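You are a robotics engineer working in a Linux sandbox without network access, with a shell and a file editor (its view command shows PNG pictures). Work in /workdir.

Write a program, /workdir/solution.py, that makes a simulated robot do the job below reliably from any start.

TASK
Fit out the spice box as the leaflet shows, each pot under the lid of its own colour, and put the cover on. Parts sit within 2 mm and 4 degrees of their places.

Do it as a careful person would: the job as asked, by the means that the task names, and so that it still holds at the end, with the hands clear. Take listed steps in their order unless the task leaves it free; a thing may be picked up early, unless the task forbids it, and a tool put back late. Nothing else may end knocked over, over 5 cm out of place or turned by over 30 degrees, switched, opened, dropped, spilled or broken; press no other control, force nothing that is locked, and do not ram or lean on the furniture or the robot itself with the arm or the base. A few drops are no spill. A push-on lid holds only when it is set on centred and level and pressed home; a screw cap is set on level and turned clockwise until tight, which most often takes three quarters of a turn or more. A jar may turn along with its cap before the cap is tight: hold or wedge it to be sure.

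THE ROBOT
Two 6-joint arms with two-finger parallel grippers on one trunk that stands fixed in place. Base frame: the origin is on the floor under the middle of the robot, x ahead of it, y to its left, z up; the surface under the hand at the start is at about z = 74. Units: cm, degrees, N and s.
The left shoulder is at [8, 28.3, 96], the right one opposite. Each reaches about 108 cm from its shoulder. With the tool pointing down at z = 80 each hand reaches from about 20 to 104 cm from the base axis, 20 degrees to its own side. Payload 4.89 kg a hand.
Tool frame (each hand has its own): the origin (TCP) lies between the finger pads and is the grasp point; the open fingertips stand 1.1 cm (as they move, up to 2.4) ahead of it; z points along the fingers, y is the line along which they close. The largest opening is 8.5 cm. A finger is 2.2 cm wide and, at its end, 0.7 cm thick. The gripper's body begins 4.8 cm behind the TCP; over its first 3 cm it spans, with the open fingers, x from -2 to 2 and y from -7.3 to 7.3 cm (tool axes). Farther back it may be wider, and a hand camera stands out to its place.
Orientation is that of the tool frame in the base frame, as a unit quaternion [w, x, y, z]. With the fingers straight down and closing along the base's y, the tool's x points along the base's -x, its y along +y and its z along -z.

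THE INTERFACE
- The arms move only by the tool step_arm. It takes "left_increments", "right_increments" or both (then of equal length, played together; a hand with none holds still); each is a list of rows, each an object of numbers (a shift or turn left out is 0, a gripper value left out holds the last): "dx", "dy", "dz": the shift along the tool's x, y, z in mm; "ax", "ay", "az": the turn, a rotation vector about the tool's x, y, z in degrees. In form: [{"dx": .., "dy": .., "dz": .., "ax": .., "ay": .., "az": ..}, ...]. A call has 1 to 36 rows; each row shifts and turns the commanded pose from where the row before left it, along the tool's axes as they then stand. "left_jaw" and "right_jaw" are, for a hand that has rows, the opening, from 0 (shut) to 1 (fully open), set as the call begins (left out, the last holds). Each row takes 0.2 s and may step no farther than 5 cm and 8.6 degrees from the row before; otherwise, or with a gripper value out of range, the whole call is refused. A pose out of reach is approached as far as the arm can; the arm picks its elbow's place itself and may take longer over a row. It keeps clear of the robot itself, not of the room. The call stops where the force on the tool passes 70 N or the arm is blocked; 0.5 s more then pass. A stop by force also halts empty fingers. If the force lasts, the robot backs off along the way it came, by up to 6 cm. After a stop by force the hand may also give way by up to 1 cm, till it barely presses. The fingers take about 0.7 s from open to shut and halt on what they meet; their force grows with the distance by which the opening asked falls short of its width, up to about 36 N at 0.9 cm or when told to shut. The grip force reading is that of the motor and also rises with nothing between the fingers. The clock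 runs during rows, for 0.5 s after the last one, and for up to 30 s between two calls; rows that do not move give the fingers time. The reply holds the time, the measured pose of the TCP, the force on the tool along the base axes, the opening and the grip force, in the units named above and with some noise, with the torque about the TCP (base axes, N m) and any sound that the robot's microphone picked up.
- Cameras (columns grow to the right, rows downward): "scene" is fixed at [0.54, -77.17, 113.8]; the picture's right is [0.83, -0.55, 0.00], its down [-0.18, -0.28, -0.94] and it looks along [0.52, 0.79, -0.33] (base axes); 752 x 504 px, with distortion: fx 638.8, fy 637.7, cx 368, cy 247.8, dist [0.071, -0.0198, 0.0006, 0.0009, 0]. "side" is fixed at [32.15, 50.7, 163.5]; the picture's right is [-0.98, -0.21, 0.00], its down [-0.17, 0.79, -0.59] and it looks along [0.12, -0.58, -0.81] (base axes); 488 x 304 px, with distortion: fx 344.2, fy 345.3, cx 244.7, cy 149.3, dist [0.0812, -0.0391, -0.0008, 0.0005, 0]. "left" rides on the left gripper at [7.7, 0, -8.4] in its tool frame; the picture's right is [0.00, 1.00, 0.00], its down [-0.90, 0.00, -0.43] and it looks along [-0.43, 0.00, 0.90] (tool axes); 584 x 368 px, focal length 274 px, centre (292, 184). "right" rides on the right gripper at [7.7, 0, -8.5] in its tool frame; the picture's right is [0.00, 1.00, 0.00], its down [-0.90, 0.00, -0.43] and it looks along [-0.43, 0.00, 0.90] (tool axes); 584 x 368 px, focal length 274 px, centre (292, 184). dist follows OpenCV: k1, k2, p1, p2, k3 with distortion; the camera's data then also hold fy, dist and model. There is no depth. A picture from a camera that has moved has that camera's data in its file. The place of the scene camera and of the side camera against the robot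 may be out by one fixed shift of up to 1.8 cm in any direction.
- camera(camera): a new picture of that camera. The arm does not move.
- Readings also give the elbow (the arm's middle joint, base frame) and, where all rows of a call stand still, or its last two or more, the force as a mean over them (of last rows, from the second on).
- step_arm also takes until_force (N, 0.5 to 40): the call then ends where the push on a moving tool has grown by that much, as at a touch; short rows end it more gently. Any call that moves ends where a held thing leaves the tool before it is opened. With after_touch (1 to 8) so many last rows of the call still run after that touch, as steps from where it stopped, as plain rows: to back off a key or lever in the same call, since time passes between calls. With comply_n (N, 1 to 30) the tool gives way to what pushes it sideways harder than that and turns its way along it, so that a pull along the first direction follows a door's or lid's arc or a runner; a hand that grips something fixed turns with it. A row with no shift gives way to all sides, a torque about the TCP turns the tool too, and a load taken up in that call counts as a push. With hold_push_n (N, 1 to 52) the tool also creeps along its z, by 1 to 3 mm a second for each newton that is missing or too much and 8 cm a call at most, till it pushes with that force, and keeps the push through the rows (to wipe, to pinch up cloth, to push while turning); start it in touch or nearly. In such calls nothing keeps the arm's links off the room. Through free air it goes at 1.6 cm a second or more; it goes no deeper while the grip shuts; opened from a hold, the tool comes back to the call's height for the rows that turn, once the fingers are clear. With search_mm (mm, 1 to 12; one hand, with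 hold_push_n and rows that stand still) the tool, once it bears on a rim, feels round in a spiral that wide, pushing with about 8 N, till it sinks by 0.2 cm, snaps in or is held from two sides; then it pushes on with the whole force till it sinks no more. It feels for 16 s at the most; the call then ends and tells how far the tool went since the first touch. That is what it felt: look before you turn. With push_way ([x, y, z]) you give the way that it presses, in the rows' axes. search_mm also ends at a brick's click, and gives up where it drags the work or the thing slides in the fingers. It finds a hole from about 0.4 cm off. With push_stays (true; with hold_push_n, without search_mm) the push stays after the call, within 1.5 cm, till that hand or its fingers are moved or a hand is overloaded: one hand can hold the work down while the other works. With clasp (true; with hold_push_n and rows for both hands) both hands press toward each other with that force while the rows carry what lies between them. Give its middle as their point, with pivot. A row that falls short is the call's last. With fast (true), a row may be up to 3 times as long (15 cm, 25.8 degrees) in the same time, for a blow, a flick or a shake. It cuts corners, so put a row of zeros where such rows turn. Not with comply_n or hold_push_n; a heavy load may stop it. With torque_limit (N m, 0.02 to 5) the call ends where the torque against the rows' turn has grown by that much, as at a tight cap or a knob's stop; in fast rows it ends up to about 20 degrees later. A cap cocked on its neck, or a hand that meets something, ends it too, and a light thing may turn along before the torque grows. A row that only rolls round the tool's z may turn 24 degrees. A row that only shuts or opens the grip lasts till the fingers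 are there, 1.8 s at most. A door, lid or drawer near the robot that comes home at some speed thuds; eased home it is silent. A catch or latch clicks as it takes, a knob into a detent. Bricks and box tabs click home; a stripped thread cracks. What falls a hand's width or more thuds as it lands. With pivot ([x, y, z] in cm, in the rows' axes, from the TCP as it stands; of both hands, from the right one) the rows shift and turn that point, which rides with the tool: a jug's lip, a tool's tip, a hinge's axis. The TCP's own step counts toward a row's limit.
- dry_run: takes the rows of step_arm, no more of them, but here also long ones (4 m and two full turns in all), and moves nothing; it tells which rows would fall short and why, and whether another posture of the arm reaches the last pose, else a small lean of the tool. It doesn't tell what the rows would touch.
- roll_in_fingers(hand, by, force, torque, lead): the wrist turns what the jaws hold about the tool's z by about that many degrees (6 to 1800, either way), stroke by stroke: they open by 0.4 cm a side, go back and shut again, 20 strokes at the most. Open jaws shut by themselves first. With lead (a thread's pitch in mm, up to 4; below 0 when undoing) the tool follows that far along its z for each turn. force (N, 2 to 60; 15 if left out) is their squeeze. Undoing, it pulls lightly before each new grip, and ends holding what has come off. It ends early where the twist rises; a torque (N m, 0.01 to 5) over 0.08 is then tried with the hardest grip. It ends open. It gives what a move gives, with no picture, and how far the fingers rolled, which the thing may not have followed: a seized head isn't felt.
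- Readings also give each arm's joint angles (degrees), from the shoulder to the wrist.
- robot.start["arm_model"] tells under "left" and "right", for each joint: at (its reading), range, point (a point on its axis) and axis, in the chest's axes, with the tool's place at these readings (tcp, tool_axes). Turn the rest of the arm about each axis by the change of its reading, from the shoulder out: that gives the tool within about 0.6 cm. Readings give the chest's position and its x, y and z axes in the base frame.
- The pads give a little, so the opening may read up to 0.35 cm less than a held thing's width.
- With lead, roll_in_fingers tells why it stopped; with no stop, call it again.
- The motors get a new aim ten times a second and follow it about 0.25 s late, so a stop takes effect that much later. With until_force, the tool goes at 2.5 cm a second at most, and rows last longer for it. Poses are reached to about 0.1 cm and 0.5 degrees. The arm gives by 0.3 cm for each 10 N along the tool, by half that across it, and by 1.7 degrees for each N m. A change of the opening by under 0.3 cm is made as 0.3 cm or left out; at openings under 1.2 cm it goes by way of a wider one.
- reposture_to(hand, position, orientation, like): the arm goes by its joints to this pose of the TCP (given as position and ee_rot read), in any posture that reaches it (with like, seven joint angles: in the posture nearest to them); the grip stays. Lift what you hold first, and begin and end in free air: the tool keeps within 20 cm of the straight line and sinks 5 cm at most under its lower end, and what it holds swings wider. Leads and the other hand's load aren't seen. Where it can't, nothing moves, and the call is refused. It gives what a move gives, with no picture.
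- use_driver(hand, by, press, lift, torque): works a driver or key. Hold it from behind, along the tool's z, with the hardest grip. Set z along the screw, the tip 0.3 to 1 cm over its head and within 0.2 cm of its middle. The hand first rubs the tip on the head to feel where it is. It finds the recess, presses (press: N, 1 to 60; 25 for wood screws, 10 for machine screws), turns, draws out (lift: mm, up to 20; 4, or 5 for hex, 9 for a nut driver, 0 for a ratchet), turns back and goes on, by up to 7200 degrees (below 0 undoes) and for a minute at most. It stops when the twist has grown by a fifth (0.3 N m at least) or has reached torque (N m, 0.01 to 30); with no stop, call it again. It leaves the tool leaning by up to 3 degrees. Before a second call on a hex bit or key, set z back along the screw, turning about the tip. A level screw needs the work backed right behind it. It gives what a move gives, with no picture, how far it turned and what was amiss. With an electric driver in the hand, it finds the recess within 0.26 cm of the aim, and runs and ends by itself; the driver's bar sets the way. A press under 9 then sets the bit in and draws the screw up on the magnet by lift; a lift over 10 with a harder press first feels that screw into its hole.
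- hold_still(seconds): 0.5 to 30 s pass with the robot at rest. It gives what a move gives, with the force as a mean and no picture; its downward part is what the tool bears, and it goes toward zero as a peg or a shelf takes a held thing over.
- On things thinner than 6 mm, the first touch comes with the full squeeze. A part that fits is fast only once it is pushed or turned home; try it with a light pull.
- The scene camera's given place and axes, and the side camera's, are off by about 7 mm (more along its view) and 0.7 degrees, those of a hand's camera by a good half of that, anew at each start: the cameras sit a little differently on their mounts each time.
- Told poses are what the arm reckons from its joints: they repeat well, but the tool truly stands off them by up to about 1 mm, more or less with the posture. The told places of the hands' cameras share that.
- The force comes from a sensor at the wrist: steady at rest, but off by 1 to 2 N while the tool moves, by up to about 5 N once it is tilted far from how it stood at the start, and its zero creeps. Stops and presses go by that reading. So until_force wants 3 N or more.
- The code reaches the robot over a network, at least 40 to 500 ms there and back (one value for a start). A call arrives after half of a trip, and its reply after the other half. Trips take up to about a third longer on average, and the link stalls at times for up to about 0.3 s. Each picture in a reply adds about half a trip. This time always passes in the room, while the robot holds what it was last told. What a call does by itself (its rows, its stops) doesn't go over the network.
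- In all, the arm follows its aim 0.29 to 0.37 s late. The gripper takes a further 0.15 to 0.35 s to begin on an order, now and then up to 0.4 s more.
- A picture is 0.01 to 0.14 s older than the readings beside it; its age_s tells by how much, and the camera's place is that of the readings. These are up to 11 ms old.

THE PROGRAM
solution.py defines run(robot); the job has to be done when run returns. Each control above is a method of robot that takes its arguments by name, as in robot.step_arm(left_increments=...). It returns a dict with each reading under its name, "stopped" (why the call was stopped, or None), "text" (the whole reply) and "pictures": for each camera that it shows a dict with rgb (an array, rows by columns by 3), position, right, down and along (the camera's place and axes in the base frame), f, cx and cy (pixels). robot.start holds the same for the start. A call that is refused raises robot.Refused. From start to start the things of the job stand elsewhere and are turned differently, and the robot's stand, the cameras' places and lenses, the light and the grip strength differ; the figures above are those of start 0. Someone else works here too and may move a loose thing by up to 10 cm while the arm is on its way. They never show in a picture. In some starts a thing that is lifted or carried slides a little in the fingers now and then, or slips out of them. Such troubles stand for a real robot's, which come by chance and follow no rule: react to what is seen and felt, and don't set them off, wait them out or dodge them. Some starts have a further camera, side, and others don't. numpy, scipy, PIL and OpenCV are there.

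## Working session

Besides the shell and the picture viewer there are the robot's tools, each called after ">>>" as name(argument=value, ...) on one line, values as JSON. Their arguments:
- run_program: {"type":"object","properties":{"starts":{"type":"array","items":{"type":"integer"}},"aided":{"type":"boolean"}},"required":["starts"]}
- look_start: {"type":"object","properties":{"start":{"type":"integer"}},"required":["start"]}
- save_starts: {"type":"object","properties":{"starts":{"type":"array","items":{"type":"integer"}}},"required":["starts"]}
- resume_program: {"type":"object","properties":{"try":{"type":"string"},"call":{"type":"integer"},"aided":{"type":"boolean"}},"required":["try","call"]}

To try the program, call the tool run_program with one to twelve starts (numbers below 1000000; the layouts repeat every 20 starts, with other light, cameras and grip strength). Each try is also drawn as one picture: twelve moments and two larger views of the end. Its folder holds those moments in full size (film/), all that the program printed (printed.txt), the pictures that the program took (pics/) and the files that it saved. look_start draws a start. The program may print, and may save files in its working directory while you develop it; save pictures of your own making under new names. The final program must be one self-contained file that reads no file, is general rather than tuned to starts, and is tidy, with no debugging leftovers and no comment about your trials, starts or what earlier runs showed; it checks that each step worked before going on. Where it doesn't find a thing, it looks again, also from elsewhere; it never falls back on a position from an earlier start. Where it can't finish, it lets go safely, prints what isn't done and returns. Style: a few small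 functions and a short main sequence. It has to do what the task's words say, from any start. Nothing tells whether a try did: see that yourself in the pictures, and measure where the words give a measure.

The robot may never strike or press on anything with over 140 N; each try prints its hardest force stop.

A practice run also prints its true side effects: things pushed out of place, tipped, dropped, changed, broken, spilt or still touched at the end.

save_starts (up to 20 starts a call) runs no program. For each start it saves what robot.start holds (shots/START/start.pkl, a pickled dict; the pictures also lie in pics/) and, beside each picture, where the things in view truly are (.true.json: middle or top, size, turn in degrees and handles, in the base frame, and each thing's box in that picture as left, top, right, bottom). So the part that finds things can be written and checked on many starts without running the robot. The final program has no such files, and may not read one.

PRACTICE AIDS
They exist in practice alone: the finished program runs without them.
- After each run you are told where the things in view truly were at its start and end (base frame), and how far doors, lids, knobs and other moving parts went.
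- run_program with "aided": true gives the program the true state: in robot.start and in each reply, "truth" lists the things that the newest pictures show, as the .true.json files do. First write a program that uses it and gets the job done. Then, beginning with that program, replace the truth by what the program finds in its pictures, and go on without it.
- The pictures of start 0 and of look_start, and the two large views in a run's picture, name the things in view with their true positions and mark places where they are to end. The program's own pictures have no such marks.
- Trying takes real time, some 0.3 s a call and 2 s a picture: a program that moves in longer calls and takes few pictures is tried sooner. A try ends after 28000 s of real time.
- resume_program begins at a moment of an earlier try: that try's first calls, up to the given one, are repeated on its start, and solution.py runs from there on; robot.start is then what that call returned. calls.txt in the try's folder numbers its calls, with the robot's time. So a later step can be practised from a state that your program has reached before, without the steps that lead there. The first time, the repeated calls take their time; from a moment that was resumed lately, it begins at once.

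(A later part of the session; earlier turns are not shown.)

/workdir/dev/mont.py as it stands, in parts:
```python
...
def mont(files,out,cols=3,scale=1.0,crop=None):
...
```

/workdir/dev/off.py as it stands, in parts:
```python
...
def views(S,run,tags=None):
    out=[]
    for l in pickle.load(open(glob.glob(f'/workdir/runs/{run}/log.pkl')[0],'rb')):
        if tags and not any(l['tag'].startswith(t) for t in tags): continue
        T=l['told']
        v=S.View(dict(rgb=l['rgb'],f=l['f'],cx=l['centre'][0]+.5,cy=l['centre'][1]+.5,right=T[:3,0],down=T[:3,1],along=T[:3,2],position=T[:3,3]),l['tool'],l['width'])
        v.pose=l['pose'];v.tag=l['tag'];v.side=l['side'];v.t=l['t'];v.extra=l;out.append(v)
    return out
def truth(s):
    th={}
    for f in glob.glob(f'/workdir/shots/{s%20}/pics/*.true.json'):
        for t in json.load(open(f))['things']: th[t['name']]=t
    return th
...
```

View /workdir/pics/a.png

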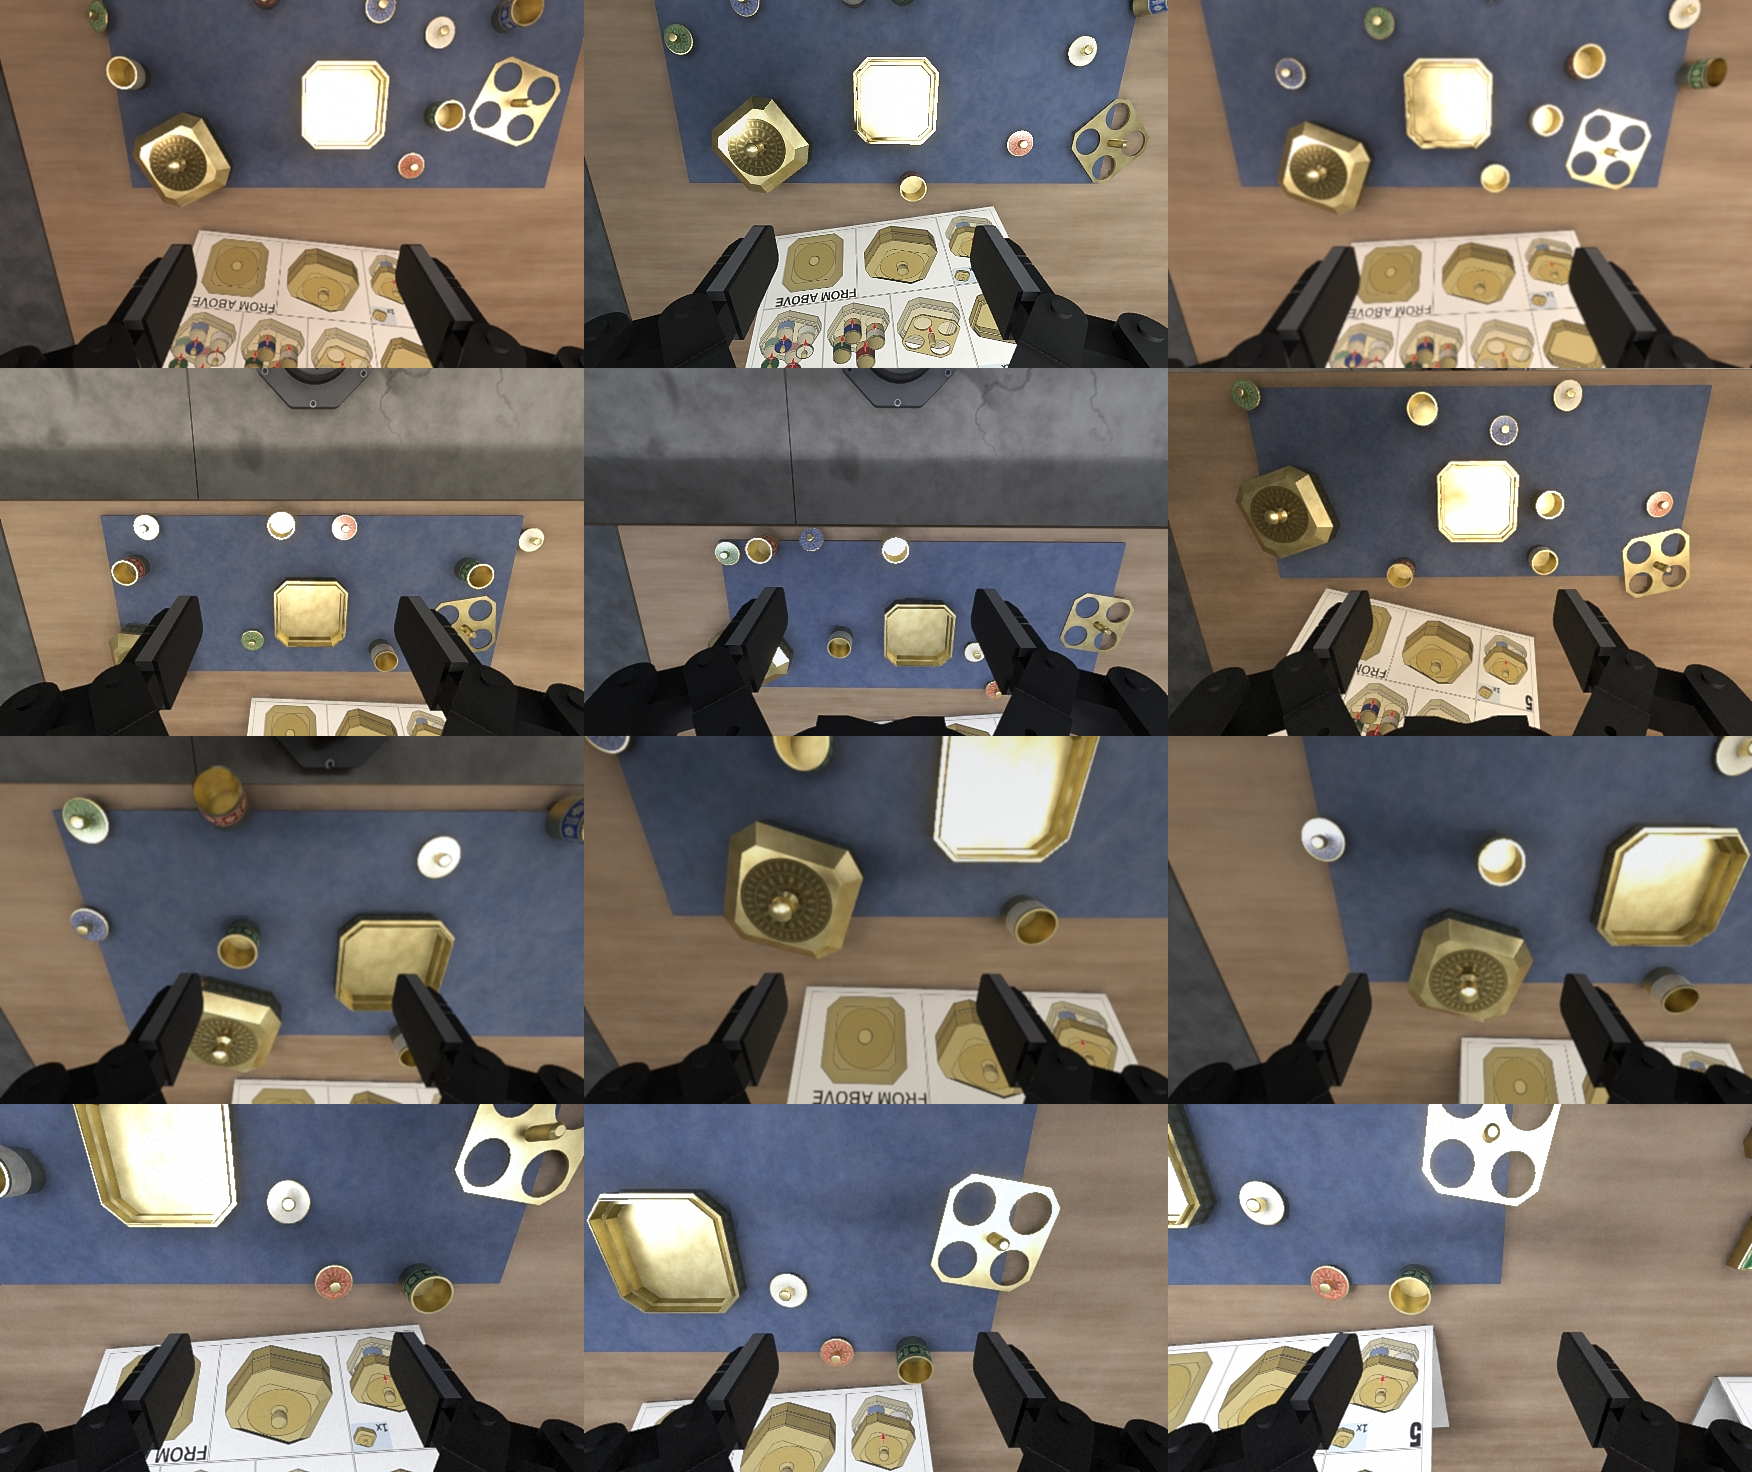

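```bash
cd /workdir; ls; ls dev runs; cat dev/core.py
```

```text
dev
pics
runs
shots
solution.py
start0
summ.py
dev:
P.pkl
P2.pkl
core.py
dbg.py
exp2.py
exp3.py
explore1.py
geo.py
head.py
m1.py
m2.py
m3.py
mont.py
off.py

runs:
002_start3
003_start0
004_start1
005_start1
006_start20
006_start21
006_start22
006_start23
006_start24
006_start25
006_start26
006_start27
006_start28
006_start29
import cv2
import numpy as np
from scipy.spatial.transform import Rotation

DOWN = np.diag([-1.0, 1.0, -1.0, 1.0])
LENS = np.array([7.7, 0.0, -8.45])
GAZE = np.array([-0.43, 0.0, 0.903])
ALWAYS = (-9, 9)


def frame(x=0.0, y=0.0, z=0.0, ax=0.0, ay=0.0, az=0.0):
    """Rigid transform from a shift (cm) and a rotation vector (degrees)."""
    T = np.eye(4)
    T[:3, :3] = cv2.Rodrigues(np.radians([ax, ay, az]))[0]
    T[:3, 3] = x, y, z
    return T


def unframe(T):
    return np.r_[T[:3, 3], Rotation.from_matrix(T[:3, :3]).as_rotvec(degrees=True)]


inv = np.linalg.inv


def loop(points, out, sign, seen):
    return np.c_[points, out, np.tile([sign, *seen], (len(points), 1))]


def ring(r, z, sign, seen=ALWAYS, at=(0, 0), n=40):
    a = np.arange(n) * 2 * np.pi / n
    out = np.c_[np.cos(a), np.sin(a), 0 * a]
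    return loop(out * r + [*at, z], out, sign, seen)


def octagon(half, z, sign, seen=ALWAYS):
    corner = half + 1.2
    side = corner * 2 ** 0.5 - half
    points, outs = [], []
    for k in range(8):
        reach, length, n = (corner, (half - side) / 2 ** 0.5, 4) if k % 2 else (half, side, 12)
        R = frame(az=45 * k)[:3, :3]
        points += [R @ (reach, s * length, z) for s in np.linspace(-1, 1, 2 * n + 1)[1::2] * 0.9]
        outs += [R[:, 0]] * n
    return loop(points, outs, sign, seen)


WELLS = {"red": (3.1, 3.1), "green": (3.1, -3.1), "blue": (-3.1, -3.1), "white": (-3.1, 3.1)}
SHAPES = {
    "base": np.vstack([octagon(6.63, 2.38, 1, (-0.55, 9)), octagon(5.61, 0.45, 1, (-9, -0.15)),
                       octagon(6.0, 1.7, 1, (-9, -0.3))]),
    "plate": np.vstack([octagon(5.94, 0.3, 1)] + [ring(2.24, 0.3, -1, at=w, n=32) for w in WELLS.values()]),
    "pot": np.vstack([ring(2.22, 4.2, 1), ring(1.98, 4.2, -1), ring(2.2, 2.0, 0, (0.25, 9)), ring(2.17, 0.03, 0, (0.25, 9))]),
    "lid": np.vstack([ring(2.2, 0.87, 1), ring(0.58, 2.13, 1, n=16)]),
    "cover": np.vstack([octagon(6.61, 3.2, 0, (-1.0, 9)), octagon(4.82, 4.6, 0), ring(4.6, 4.6, -1, n=56)]),
}


class View:
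    def __init__(self, picture, tool, width):
        self.rgb = picture["rgb"]
        self.image = cv2.GaussianBlur(self.rgb.astype(np.float32), (0, 0), 0.6)
        self.f, self.centre = picture["f"], np.array([picture["cx"], picture["cy"]]) - 0.5
        self.told = np.eye(4)
        self.told[:3, :3] = Rotation.from_matrix(np.c_[picture["right"], picture["down"], picture["along"]]).as_matrix()
        self.told[:3, 3] = picture["position"]
        self.pose, self.tool, self.width = self.told, tool, width
        self.free = self.unhidden()

    def project(self, points, pose=None):
        pose = self.pose if pose is None else pose
        q = (points - pose[:3, 3]) @ pose[:3, :3]
        return q[..., :2] / np.maximum(q[..., 2:], 0.1) * self.f + self.centre

    def unhidden(self):
        dark = cv2.blur(self.rgb.max(2), (3, 3))
        mask = np.ones(self.rgb.shape[:2], np.uint8)
        tip = tip_reach(self.width)
        for side in (-1, 1):
            box = [(x, side * (self.width / 2 + y), tip + z, 1) for x in (-1.3, 1.3)
                   for y, z in ((-0.3, 0.3), (1.0, 0.3), (-0.3, -5), (3.0, -5))]
            cv2.fillConvexPoly(mask, cv2.convexHull(self.project((box @ self.tool.T)[:, :3]).astype(np.int32)), 0)
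        mask[:2] = mask[-2:] = mask[:, :2] = mask[:, -2:] = 0
        return mask

    def sample(self, image, pixels):
        return cv2.remap(image, pixels.astype(np.float32), None, cv2.INTER_LINEAR)


def tip_reach(width):
    """How far the fingertips stand ahead of the TCP at this opening."""
    return 2.4 - 5.715 + np.sqrt(5.715 ** 2 - (width / 2 - 0.62) ** 2)


def place_points(T, points):
    return points @ T[:3, :3].T + T[:3, 3]


def outline(view, shape, T):
    """Pixels, outward normals and visibility of a shape's edge points."""
    points, out = place_points(T, shape[:, :3]), shape[:, 3:6] @ T[:3, :3].T
    sight = view.pose[:3, 3] - points
    slope = (sight * out).sum(1) / np.maximum(sight @ T[:3, 2], 1e-3)
    pixels = view.project(points)
    along = view.project(points + 0.01 * np.cross(T[:3, 2], out)) - pixels
    normal = np.c_[-along[:, 1], along[:, 0]] / np.hypot(*along.T)[:, None]
    seen = (slope > shape[:, 7]) & (slope < shape[:, 8]) & (view.sample(view.free, pixels[None])[0] > 0)
    return pixels, normal, seen


def match(view, shape, T, reach):
    """Nearest clear picture edge along each point's normal, within reach pixels."""
    pixels, normal, seen = outline(view, shape, T)
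    steps = np.arange(-reach - 1.0, reach + 1.01, 0.25)
    profile = view.sample(view.image, pixels[:, None] + steps[:, None] * normal[:, None])
    change, steps = profile[:, 4:] - profile[:, :-4], steps[2:-2]
    sign = shape[:, 6:7]
    strength = np.where(sign == 0, np.sqrt((change ** 2).mean(2)), -sign * change.mean(2))
    strength[:, 1:-1][(strength[:, 1:-1] < strength[:, 2:]) | (strength[:, 1:-1] < strength[:, :-2])] *= 1.0
    best = (strength * np.exp(-0.5 * (steps / reach) ** 2)).argmax(1)
    peak = strength[np.arange(len(best)), best]
    weight = np.clip(strength - 0.6 * peak[:, None], 0, None) * (abs(steps - steps[best, None]) < 1.3)
    offset = (weight * steps).sum(1) / (weight.sum(1) + 1e-9)
    found = seen & (peak > 4) & (abs(offset) < reach)
    return pixels + offset[:, None] * normal, normal, found, seen, offset


def refine(views, shape, T, slack, reaches=(5, 3, 2, 1.5), mount_slack=None):
    slack = np.r_[slack, [] if mount_slack is None else mount_slack]
    x = np.zeros(len(slack))
    for reach in reaches:
        matches = [match(v, shape, T @ frame(*x[:6]), reach) for v in views]

        def errors(x):
            points, mount = place_points(T @ frame(*x[:6]), shape[:, :3]), frame(*x[6:])
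            return np.concatenate([((v.project(points, v.pose if mount_slack is None else v.told @ mount) - m[0]) * m[1]).sum(1)[m[2]]
                                   for v, m in zip(views, matches)])

        e = errors(x)
        J = np.array([errors(x + d) - e for d in np.eye(len(x)) * 1e-3]).T * 1e3
        step = np.zeros(len(x))
        for _ in range(8):
            w = 1 / (1 + ((e + J @ step) / max(0.4, reach / 5)) ** 2)
            step = -np.linalg.solve((J.T * w) @ J + np.diag(slack ** -2.0), (J.T * w) @ e + x / slack ** 2)
        x += step
        if mount_slack is not None:
            for v in views:
                v.pose = v.told @ frame(*x[6:])
    T = T @ frame(*x[:6])
    matches = [match(v, shape, T, 2.5) for v in views]
    support = sum((m[2] & (abs(m[4]) < 0.8)).sum() for m in matches) / max(1, sum(m[3].sum() for m in matches))
    return T, support


class Arm:
    def __init__(self, robot, side):
        self.robot, self.side, self.reply = robot, side, robot.start
        self.mount = np.eye(4)
        self.aim = self.pose

    def read(self, name):
        return self.reply[f"{self.side}_{name}"]

    @property
    def pose(self):
        T = frame(*self.read("position"))
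        T[:3, :3] = Rotation.from_quat(self.read("ee_rot"), scalar_first=True).as_matrix()
        return T

    def rows(self, goals, stride=4.0):
        rows, at = [], self.aim
        for goal in goals:
            shift, turn = goal[:3, 3] - at[:3, 3], unframe(inv(at) @ goal)[3:]
            n = int(max(1, np.ceil(np.linalg.norm(shift) / stride), np.ceil(np.linalg.norm(turn) / 8)))
            for i in range(n):
                local = (at @ frame(0, 0, 0, *turn * i / n))[:3, :3].T @ shift
                rows.append(dict(zip(("dx", "dy", "dz", "ax", "ay", "az"), map(float, np.r_[local * 10, turn] / n))))
            at = goal
        return rows

    def step(self, rows, opening=None, **options):
        if opening is not None:
            options[f"{self.side}_jaw"] = float(np.clip(opening / 8.5, 0, 1))
        self.reply = self.robot.step_arm(**{f"{self.side}_increments": rows}, **options)

    def move(self, *goals, stride=4.0, still=0, **options):
        rows = self.rows(goals, stride) + [{}] * still
        for i in range(0, len(rows), 36):
            self.step(rows[i:i + 36], **options)
            if self.reply["stopped"]:
                break
        miss = unframe(inv(goals[-1]) @ self.pose)
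        there = not self.reply["stopped"] and np.linalg.norm(miss[:3]) < 0.6 and np.linalg.norm(miss[3:]) < 2
        self.aim = goals[-1] if there else self.pose
        return there

    def look(self):
        view = View(self.robot.camera(camera=self.side)["pictures"][self.side], self.pose, self.read("width"))
        view.pose = view.told @ self.mount
        return view


def viewpoint(target, distance, yaw, pitch):
    """Tool pose from which the hand camera looks at the target; at pitch 25 it looks straight down."""
    T = frame(az=yaw) @ frame(ay=pitch) @ DOWN
    T[:3, 3] = target - T[:3, :3] @ (LENS + distance * GAZE)
    return T
```

```bash
cd /workdir/dev; cat dbg.py; echo ------; cat exp2.py; echo ------; cat exp3.py; echo ------; cat off.py; echo -----; cat mont.py
```

```text
import pickle as _pk
LOG = []
_look = Arm.look
def _logged(self, *a, **k):
    v = _look(self, *a, **k)
    LOG.append(dict(side=self.side, rgb=v.rgb, told=v.told, pose=v.pose, tool=v.tool, width=v.width, f=v.f, centre=v.centre, t=self.reply.get('time_s'), tag=TAG[0]))
    return v
TAG = ['']
Arm.look = _logged
def fmt(T): return np.round(unframe(T), 2).tolist()
------

def run(robot):
    try: main(robot)
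    finally: _pk.dump(LOG, open('log.pkl', 'wb'))
def main(robot):
    th = {t['name']: t for t in robot.start['truth']}
    def guess(n):
        t = th[n]; return frame(t['centre'][0], t['centre'][1], t['foot_top_z'][0], az=(t['yaw'] + 45) % 90 - 45)
    L, R = Arm(robot, 'left'), Arm(robot, 'right')
    park = {'left': frame(45, 45, 100) @ DOWN, 'right': frame(45, -45, 100) @ DOWN}
    base = {}
    for a, o in ((R, L), (L, R)):
        o.move(park[o.side]); B = guess('spice box base'); vs = []; TAG[0] = 'cal'
        for d, y, p in ((30, 0, 25), (22, -70, 0), (21, 0, -15), (22, 70, 0), (20, 0, 25)):
            a.move(viewpoint(B[:3, 3] + [0, 0, 1.5], d, y, p), still=2); vs.append(a.look())
        B, s = refine(vs, SHAPES['base'], B, [1, 1, 1, 1, 1, 5], (8, 6, 4, 3, 2, 2, 1.5), [.5] * 3 + [.5] * 3)
        a.mount = inv(vs[0].told) @ vs[0].pose; base[a.side] = B
        print('cal', a.side, fmt(a.mount), fmt(B), s)
    a = L; T0 = frame(*B[:2, 3], 90) @ DOWN; a.move(T0, still=2)
    for ax in range(3):
        out = []
        for i in range(14):
            d = np.zeros(3); d[ax] = .02 * i; a.move(frame(*d) @ T0); out.append(((a.pose[:3, 3] - T0[:3, 3]) * 10).round(1).tolist())
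        print('quant', ax, out)
    def pick(a, name, kind, tipz, w, yaw):
        T = guess(name); vs = []; TAG[0] = 'look ' + name
        up = a.aim.copy(); up[2, 3] = 90
        a.move(up, frame(*T[:2, 3], 90) @ DOWN, opening=8.5)
        for d, y, p in ((21, -50, 0), (21, 50, 0)):
            a.move(viewpoint(T[:3, 3] + [0, 0, 2], d, y, p), still=2); vs.append(a.look())
        T, s = refine(vs, SHAPES[kind], T, [1, 1, 1, 5, 5, 5]); print(name, fmt(T), round(s, 2))
        G = T @ frame(z=tipz + tip_reach(w), az=yaw) @ DOWN
        a.move(G @ frame(z=-5), opening=w + 2.5, still=2); TAG[0] = 'pre ' + name; v = a.look()
        print(' pre', fmt(inv(T) @ refine([v], SHAPES[kind], T, [1, 1, 1, 5, 5, 5])[0]))
        a.move(G, stride=1.5, still=2); H = inv(a.pose) @ T
        a.step([{}] * 6, opening=0); print(' grip', a.read('width'), a.read('gripper_force'), a.read('wrist_force'), 'H', fmt(inv(DOWN) @ H))
        a.move(frame(z=7) @ a.aim, still=3, stride=2); TAG[0] = 'held ' + name; v = a.look()
        T, s = refine([v], SHAPES[kind], a.pose @ H, [.3, .1, .1, 1, 3, 3]); H = inv(a.pose) @ T
        print(' held', fmt(inv(DOWN) @ H), round(s, 2), a.read('wrist_force'))
        return H
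    def trials(a, name, kind, H, seat, entry, offs):
        up = a.aim.copy(); up[2, 3] = 90
        for k, (dx, dy) in enumerate(offs):
            goal = lambda z: base[a.side] @ frame(dx, dy, z) @ seat @ inv(H)
            a.move(*([up, goal(7)] if k == 0 else []), goal(entry + .3), still=2, stride=3); TAG[0] = 'hover ' + name; v = a.look()
            T, s = refine([v], SHAPES[kind], a.pose @ H, [.3, .1, .1, 1, 3, 3], (3, 2, 1.5)); H = inv(a.pose) @ T
            B, sb = refine([v], SHAPES['base'][:64], base[a.side], [.1, .1, .01, .01, .01, 1], (3, 2, 1.5))
            print('  hover', fmt(inv(DOWN) @ H), round(s, 2), 'base', fmt(inv(base[a.side]) @ B), round(sb, 2))
            if kind != 'cover' and sb > .5 and np.linalg.norm(B[:3, 3] - base[a.side][:3, 3]) > .04: base[a.side] = B
            a.move(goal(entry + .15), still=2); rel = lambda: fmt(inv(base[a.side] @ frame(*seat[:3, 3])) @ a.pose @ H @ inv(frame(az=unframe(seat)[5])))
            r0 = rel(); f0 = np.array(a.read('wrist_force'))
            a.move(goal(-.2), stride=.1, until_force=5)
            print('  try', (dx, dy), r0, '->', rel(), (np.array(a.read('wrist_force')) - f0).round(1), a.reply['stopped'])
            if k == 0: print(a.reply['text'][-400:])
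        a.step([{}] * 5, opening=a.read('width') + .9)
        a.move(frame(z=6) @ a.aim, stride=2, still=2, opening=None); TAG[0] = 'after ' + name; v = a.look()
        S = base[a.side] @ seat; T, s = refine([v], SHAPES[kind], S, [.3, .3, .3, 3, 3, 3]); print(' after', fmt(inv(S) @ T), s)
    O = [(0, 0), (.1, 0), (0, -.1), (-.16, 0), (0, .16), (.25, 0), (0, 0)]
    H = pick(L, 'well plate', 'plate', 1.3, 1.5, 0); trials(L, 'plate', 'plate', H, frame(z=1.7), 1.3, O)
    H = pick(L, 'green spice pot', 'pot', 2.8, 4.4, 0); trials(L, 'pot', 'pot', H, frame(3.1, -3.1, .45, az=-45), 1.55, O)
    H = pick(L, 'red pot lid', 'lid', 1.25, 1.3, 0); trials(L, 'lid', 'lid', H, frame(3.1, -3.1, 4.05), .6, O)
    L.move(frame(z=8) @ L.aim, park['left'])
    H = pick(R, 'spice box cover', 'cover', 5.0, 2.1, 0); trials(R, 'cover', 'cover', H, frame(z=2.4), .6, O)
    R.move(frame(z=8) @ R.aim, park['right'])
------

def run(robot):
    try: main(robot)
    finally: _pk.dump(LOG, open('log.pkl', 'wb'))
def main(robot):
    th = {t['name']: t for t in robot.start['truth']}
    L, R = Arm(robot, 'left'), Arm(robot, 'right')
    def mv(a, *g, **k):
        if not a.move(*g, still=1, **k): print('SHORT', a.side, TAG[0], fmt(inv(g[-1]) @ a.pose), a.reply['stopped'])
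    park = {'left': frame(45, 52, 105) @ DOWN, 'right': frame(45, -52, 105) @ DOWN}
    mv(L, park['left']); TAG[0] = 'over'
    mv(R, frame(55, -8, 113, ay=10) @ DOWN); R.look()
    r = robot.camera(camera='right'); th.update({t['name']: t for t in r['truth']})
    c = np.array(th['spice box base']['centre']); m = c + [-2, 0, 0]
    for a, s in ((R, -1), (L, 1)):
        TAG[0] = 'cal'
        for d, y, p in ((28, 0, 20), (22, 80 * s, -5), (20, 0, -15), (22, -80 * s, -5), (19, 0, 22)):
            mv(a, viewpoint(c, d, y, p)); a.look()
        TAG[0] = 'survey'
        for x, y in ((-10, 12), (10, 12), (0, 22), (10, 32), (-10, 32)):
            mv(a, frame(m[0] + x, m[1] + s * y, 96.5) @ DOWN); a.look()
        mv(a, park[a.side])
------
import pickle,json,glob,numpy as np,cv2,time
from mont import mont
def views(S,run,tags=None):
    out=[]
    for l in pickle.load(open(glob.glob(f'/workdir/runs/{run}/log.pkl')[0],'rb')):
        if tags and not any(l['tag'].startswith(t) for t in tags): continue
        T=l['told']
        v=S.View(dict(rgb=l['rgb'],f=l['f'],cx=l['centre'][0]+.5,cy=l['centre'][1]+.5,right=T[:3,0],down=T[:3,1],along=T[:3,2],position=T[:3,3]),l['tool'],l['width'])
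        v.pose=l['pose'];v.tag=l['tag'];v.side=l['side'];v.t=l['t'];v.extra=l;out.append(v)
    return out
def truth(s):
    th={}
    for f in glob.glob(f'/workdir/shots/{s%20}/pics/*.true.json'):
        for t in json.load(open(f))['things']: th[t['name']]=t
    return th
def fmt(S,T): return np.round(S.unframe(T),2).tolist()
def draw(S,v,items,scale=1):
    im=cv2.resize(v.rgb[...,::-1],None,fx=scale,fy=scale,interpolation=cv2.INTER_CUBIC)
    for shape,T in items:
        p,n,seen=S.outline(v,shape,T)
        for q in p[seen]: cv2.circle(im,tuple(((q+.5)*scale*8-4).astype(int).tolist()),6+scale,(0,0,255),-1,cv2.LINE_AA,3)
    return im
-----
import cv2,numpy as np,sys
def mont(files,out,cols=3,scale=1.0,crop=None):
    ims=[cv2.imread(f) if isinstance(f,str) else f for f in files]
    if crop: ims=[i[crop[1]:crop[3],crop[0]:crop[2]] for i in ims]
    ims=[cv2.resize(i,None,fx=scale,fy=scale,interpolation=cv2.INTER_CUBIC) for i in ims]
    h=max(i.shape[0] for i in ims); w=max(i.shape[1] for i in ims)
    ims=[cv2.copyMakeBorder(i,0,h-i.shape[0],0,w-i.shape[1],cv2.BORDER_CONSTANT) for i in ims]
    while len(ims)%cols: ims.append(np.zeros_like(ims[0]))
    cv2.imwrite(out,np.vstack([np.hstack(ims[i:i+cols]) for i in range(0,len(ims),cols)]))
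```

```bash
cd /workdir/dev; cat > t1.py <<'E'
import core as S
from off import *
for s in (20,23):
    vs=views(S,f'006_start{s}')
    print([v.tag for v in vs])
    mont([v.rgb[...,::-1].copy() for v in vs if v.tag!='cal'],f'/workdir/pics/sv{s}.png',cols=3,scale=1.0)
th=truth(20)
for k,t in th.items(): print(k,t)
E
python3 t1.py
```

```text
['over', 'cal', 'cal', 'cal', 'cal', 'cal', 'survey', 'survey', 'survey', 'survey', 'survey', 'cal', 'cal', 'cal', 'cal', 'cal', 'survey', 'survey', 'survey', 'survey', 'survey']
['over', 'cal', 'cal', 'cal', 'cal', 'cal', 'survey', 'survey', 'survey', 'survey', 'survey', 'cal', 'cal', 'cal', 'cal', 'cal', 'survey', 'survey', 'survey', 'survey', 'survey']
well plate {'name': 'well plate', 'centre': [47.9, 28.1, 76.5], 'size': [11.9, 11.9, 3.3], 'yaw': 160.0, 'tilt': 0, 'foot_top_z': [74.9, 78.2], 'box': [149, 0, 249, 29]}
red spice pot {'name': 'red spice pot', 'centre': [32.2, -12.1, 77.0], 'size': [4.4, 4.4, 4.2], 'yaw': 114.0, 'tilt': 0, 'foot_top_z': [74.9, 79.1]}
red pot lid {'name': 'red pot lid', 'centre': [58.3, 12.3, 76.0], 'size': [4.4, 4.4, 2.2], 'yaw': 66.0, 'tilt': 0, 'foot_top_z': [74.9, 77.1], 'box': [36, 44, 82, 89]}
green spice pot {'name': 'green spice pot', 'centre': [49.8, 15.8, 77.0], 'size': [4.4, 4.4, 4.2], 'yaw': 125.0, 'tilt': 0, 'foot_top_z': [74.9, 79.1]}
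green pot lid {'name': 'green pot lid', 'centre': [35.3, -37.8, 75.7], 'size': [4.4, 4.4, 2.2], 'yaw': -21.0, 'tilt': 25, 'foot_top_z': [73.5, 78.0]}
blue spice pot {'name': 'blue spice pot', 'centre': [35.4, 24.2, 77.0], 'size': [4.4, 4.4, 4.2], 'yaw': -95.0, 'tilt': 0, 'foot_top_z': [74.9, 79.1]}
blue pot lid {'name': 'blue pot lid', 'centre': [34.1, 4.9, 76.0], 'size': [4.4, 4.4, 2.2], 'yaw': 162.0, 'tilt': 0, 'foot_top_z': [74.9, 77.1]}
white spice pot {'name': 'white spice pot', 'centre': [43.7, -33.2, 77.0], 'size': [4.4, 4.4, 4.2], 'yaw': 135.0, 'tilt': 0, 'foot_top_z': [74.9, 79.1]}
white pot lid {'name': 'white pot lid', 'centre': [37.6, 14.3, 76.0], 'size': [4.4, 4.4, 2.2], 'yaw': -46.0, 'tilt': 0, 'foot_top_z': [74.9, 77.1]}
spice box cover {'name': 'spice box cover', 'centre': [57.2, -26.3, 78.4], 'size': [13.2, 13.2, 7.0], 'yaw': -63.0, 'tilt': 0, 'foot_top_z': [74.9, 81.9]}
green trinket case {'name': 'green trinket case', 'centre': [57.0, 66.0, 74.8], 'size': [4.0, 7.2, 1.7], 'yaw': -96.0, 'tilt': 0, 'foot_top_z': [74.0, 75.7], 'box': [527, 7, 584, 87]}
spice box base {'name': 'spice box base', 'centre': [48.5, 0.0, 76.4], 'size': [13.2, 13.2, 3.0], 'yaw': -90.0, 'tilt': 0, 'foot_top_z': [74.9, 77.9]}
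brass paperweight {'name': 'brass paperweight', 'centre': [47.0, 62.5, 74.8], 'size': [4.4, 4.4, 1.7], 'yaw': 100.0, 'tilt': 0, 'foot_top_z': [74.0, 75.7]}
blue felt board {'name': 'blue felt board', 'centre': [46.5, 0.0, 74.4], 'size': [74.0, 32.0, 0.9], 'yaw': -90.0, 'tilt': 0, 'foot_top_z': [74.0, 74.9], 'box': [0, 0, 293, 107]}
spice box leaflet {'name': 'spice box leaflet', 'centre': [82.9, -6.0, 87.3], 'size': [42.0, 19.3, 26.5], 'yaw': -96.0, 'tilt': 0, 'foot_top_z': [74.0, 100.5], 'box': [0, 191, 149, 338]}
red pill case {'name': 'red pill case', 'centre': [38.0, 62.5, 74.9], 'size': [4.8, 4.8, 1.8], 'yaw': 90.0, 'tilt': 0, 'foot_top_z': [74.0, 75.8]}
```

View /workdir/pics/sv20.png

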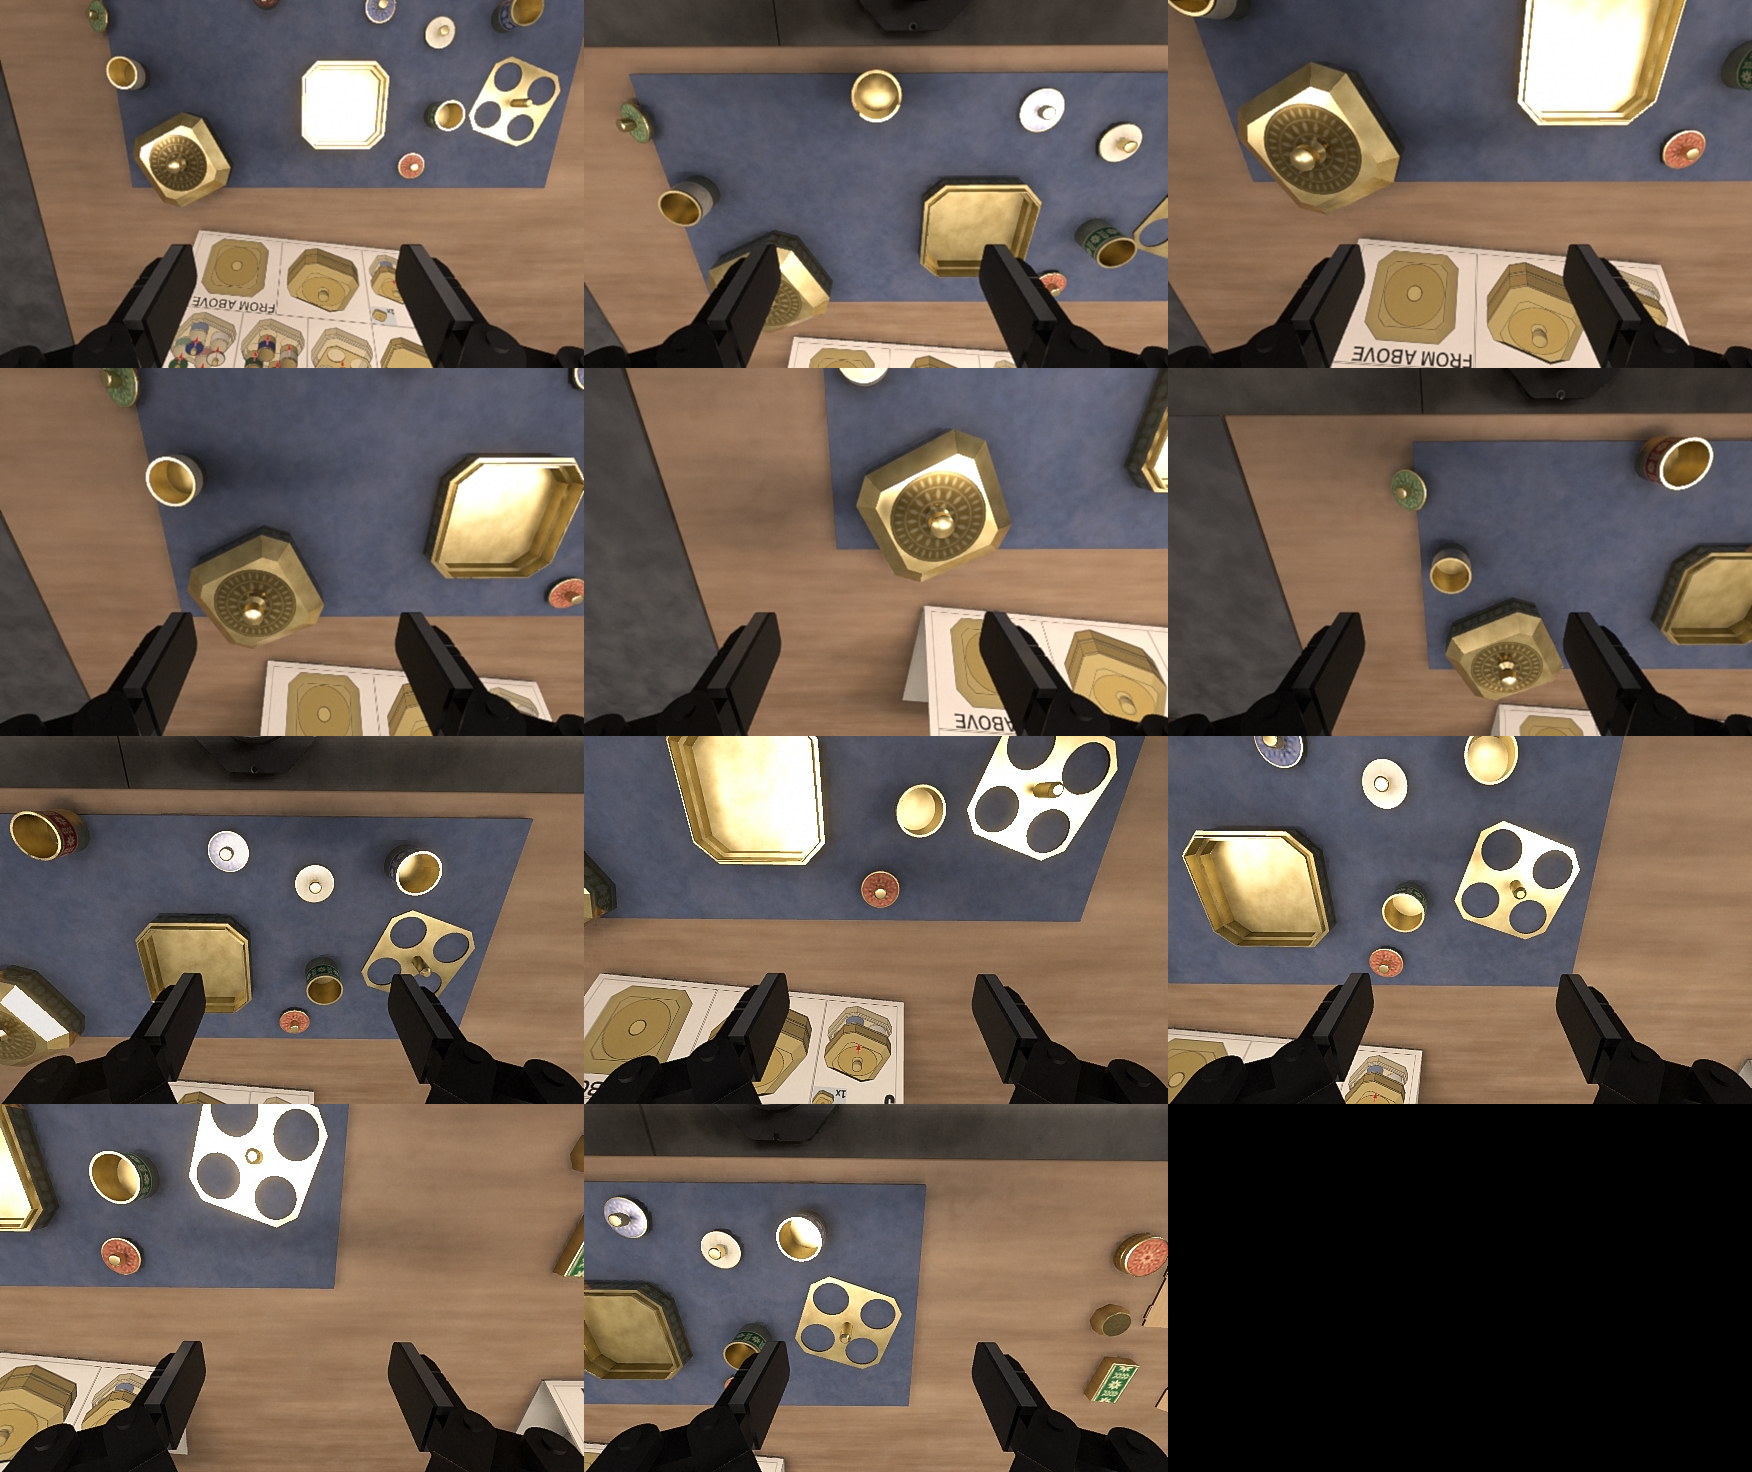

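View /workdir/start0/pics/000_scene.png

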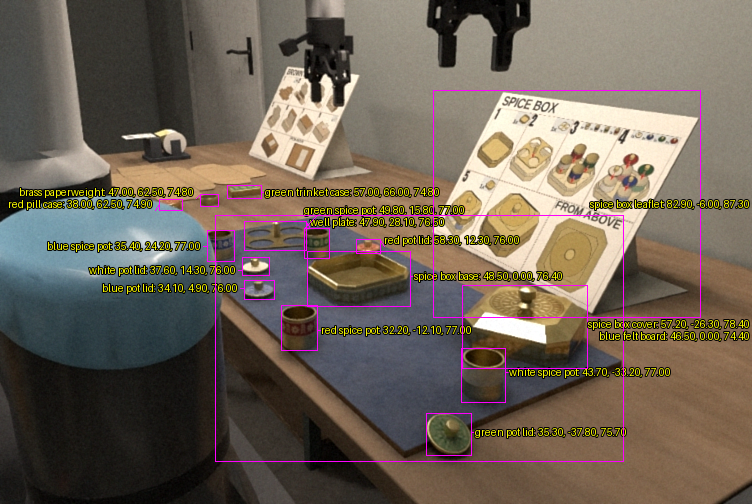

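```bash
cd /workdir/dev; cat > t2.py <<'E'
from off import *
for s in range(20):
    th=truth(s); b=th['blue felt board']['centre']; L=th['spice box leaflet']
    print(s,'board',b[:2],'leaf',np.round(np.array(L['centre'][:2])-b[:2],1),L['yaw'],L['size'],[ (k.replace('spice ','').replace('pot lid','lid'),np.round(np.array(t['centre'][:2])-b[:2],1).tolist(),t['tilt']) for k,t in th.items() if (t['tilt']>2 or t['foot_top_z'][0]<74.5 or t['centre'][0]-b[0]>13) and ('pot' in k or 'plate' in k or 'cover' in k)])
E
python3 t2.py
```

```text
0 board [46.5, 0.0] leaf [36.4 -6. ] -96.0 [42.0, 19.3, 26.5] [('green lid', [-11.2, -37.8], 25)]Traceback (most recent call last):
  File "/workdir/dev/t2.py", line 3, in <module>
    th=truth(s); b=th['blue felt board']['centre']; L=th['spice box leaflet']
                                                      ~~^^^^^^^^^^^^^^^^^^^^^
KeyError: 'spice box leaflet'
```

```bash
cd /workdir/dev; cat > t2.py <<'E'
from off import *
for s in range(20):
    th=truth(s); b=th['blue felt board']['centre']; L=th.get('spice box leaflet',dict(centre=[0,0],yaw=0,size=0))
    print(s,'board',b[:2],'leaf',np.round(np.array(L['centre'][:2])-b[:2],1),L['yaw'],L['size'],[ (k.replace('spice ','').replace('pot lid','lid'),np.round(np.array(t['centre'][:2])-b[:2],1).tolist(),t['tilt']) for k,t in th.items() if (t['tilt']>2 or t['foot_top_z'][0]<74.5 or t['centre'][0]-b[0]>13) and ('pot' in k or 'plate' in k or 'cover' in k)])
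E
python3 t2.py
```

```text
0 board [46.5, 0.0] leaf [36.4 -6. ] -96.0 [42.0, 19.3, 26.5] [('green lid', [-11.2, -37.8], 25)]
1 board [66.5, 0.0] leaf [-66.5   0. ] 0 0 [('red pot', [13.3, -14.2], 0), ('red lid', [15.0, 28.5], 0), ('blue lid', [-9.4, -37.6], 29)]
2 board [51.5, 5.0] leaf [34.3  2.5] -86.0 [42.0, 19.3, 26.5] [('green pot', [16.9, -3.4], 26), ('blue lid', [-8.4, -38.1], 21), ('box cover', [13.8, -33.5], 5)]
3 board [46.5, -5.0] leaf [33.2 -0.5] -81.0 [42.0, 19.3, 26.5] [('well plate', [8.6, 37.5], 7), ('red pot', [15.8, 3.1], 0), ('blue pot', [-12.8, 37.9], 26)]
4 board [51.5, 5.0] leaf [30.5 11.9] -81.0 [42.0, 19.3, 26.5] [('box cover', [14.7, -31.2], 7)]
5 board [46.5, -10.0] leaf [35.4  2.9] -86.0 [42.0, 19.3, 26.5] [('green pot', [-2.7, 38.8], 16), ('blue pot', [13.3, 7.5], 0)]
6 board [71.5, -5.0] leaf [-71.5   5. ] 0 0 [('white lid', [-11.6, 39.3], 0), ('box cover', [11.9, -31.2], 6)]Traceback (most recent call last):
  File "/workdir/dev/t2.py", line 4, in <module>
    print(s,'board',b[:2],'leaf',np.round(np.array(L['centre'][:2])-b[:2],1),L['yaw'],L['size'],[ (k.replace('spice ','').replace('pot lid','lid'),np.round(np.array(t['centre'][:2])-b[:2],1).tolist(),t['tilt']) for k,t in th.items() if (t['tilt']>2 or t['foot_top_z'][0]<74.5 or t['centre'][0]-b[0]>13) and ('pot' in k or 'plate' in k or 'cover' in k)])
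                                                                                                                                                                                                                                             ~^^^^^^^^
KeyError: 'tilt'
```

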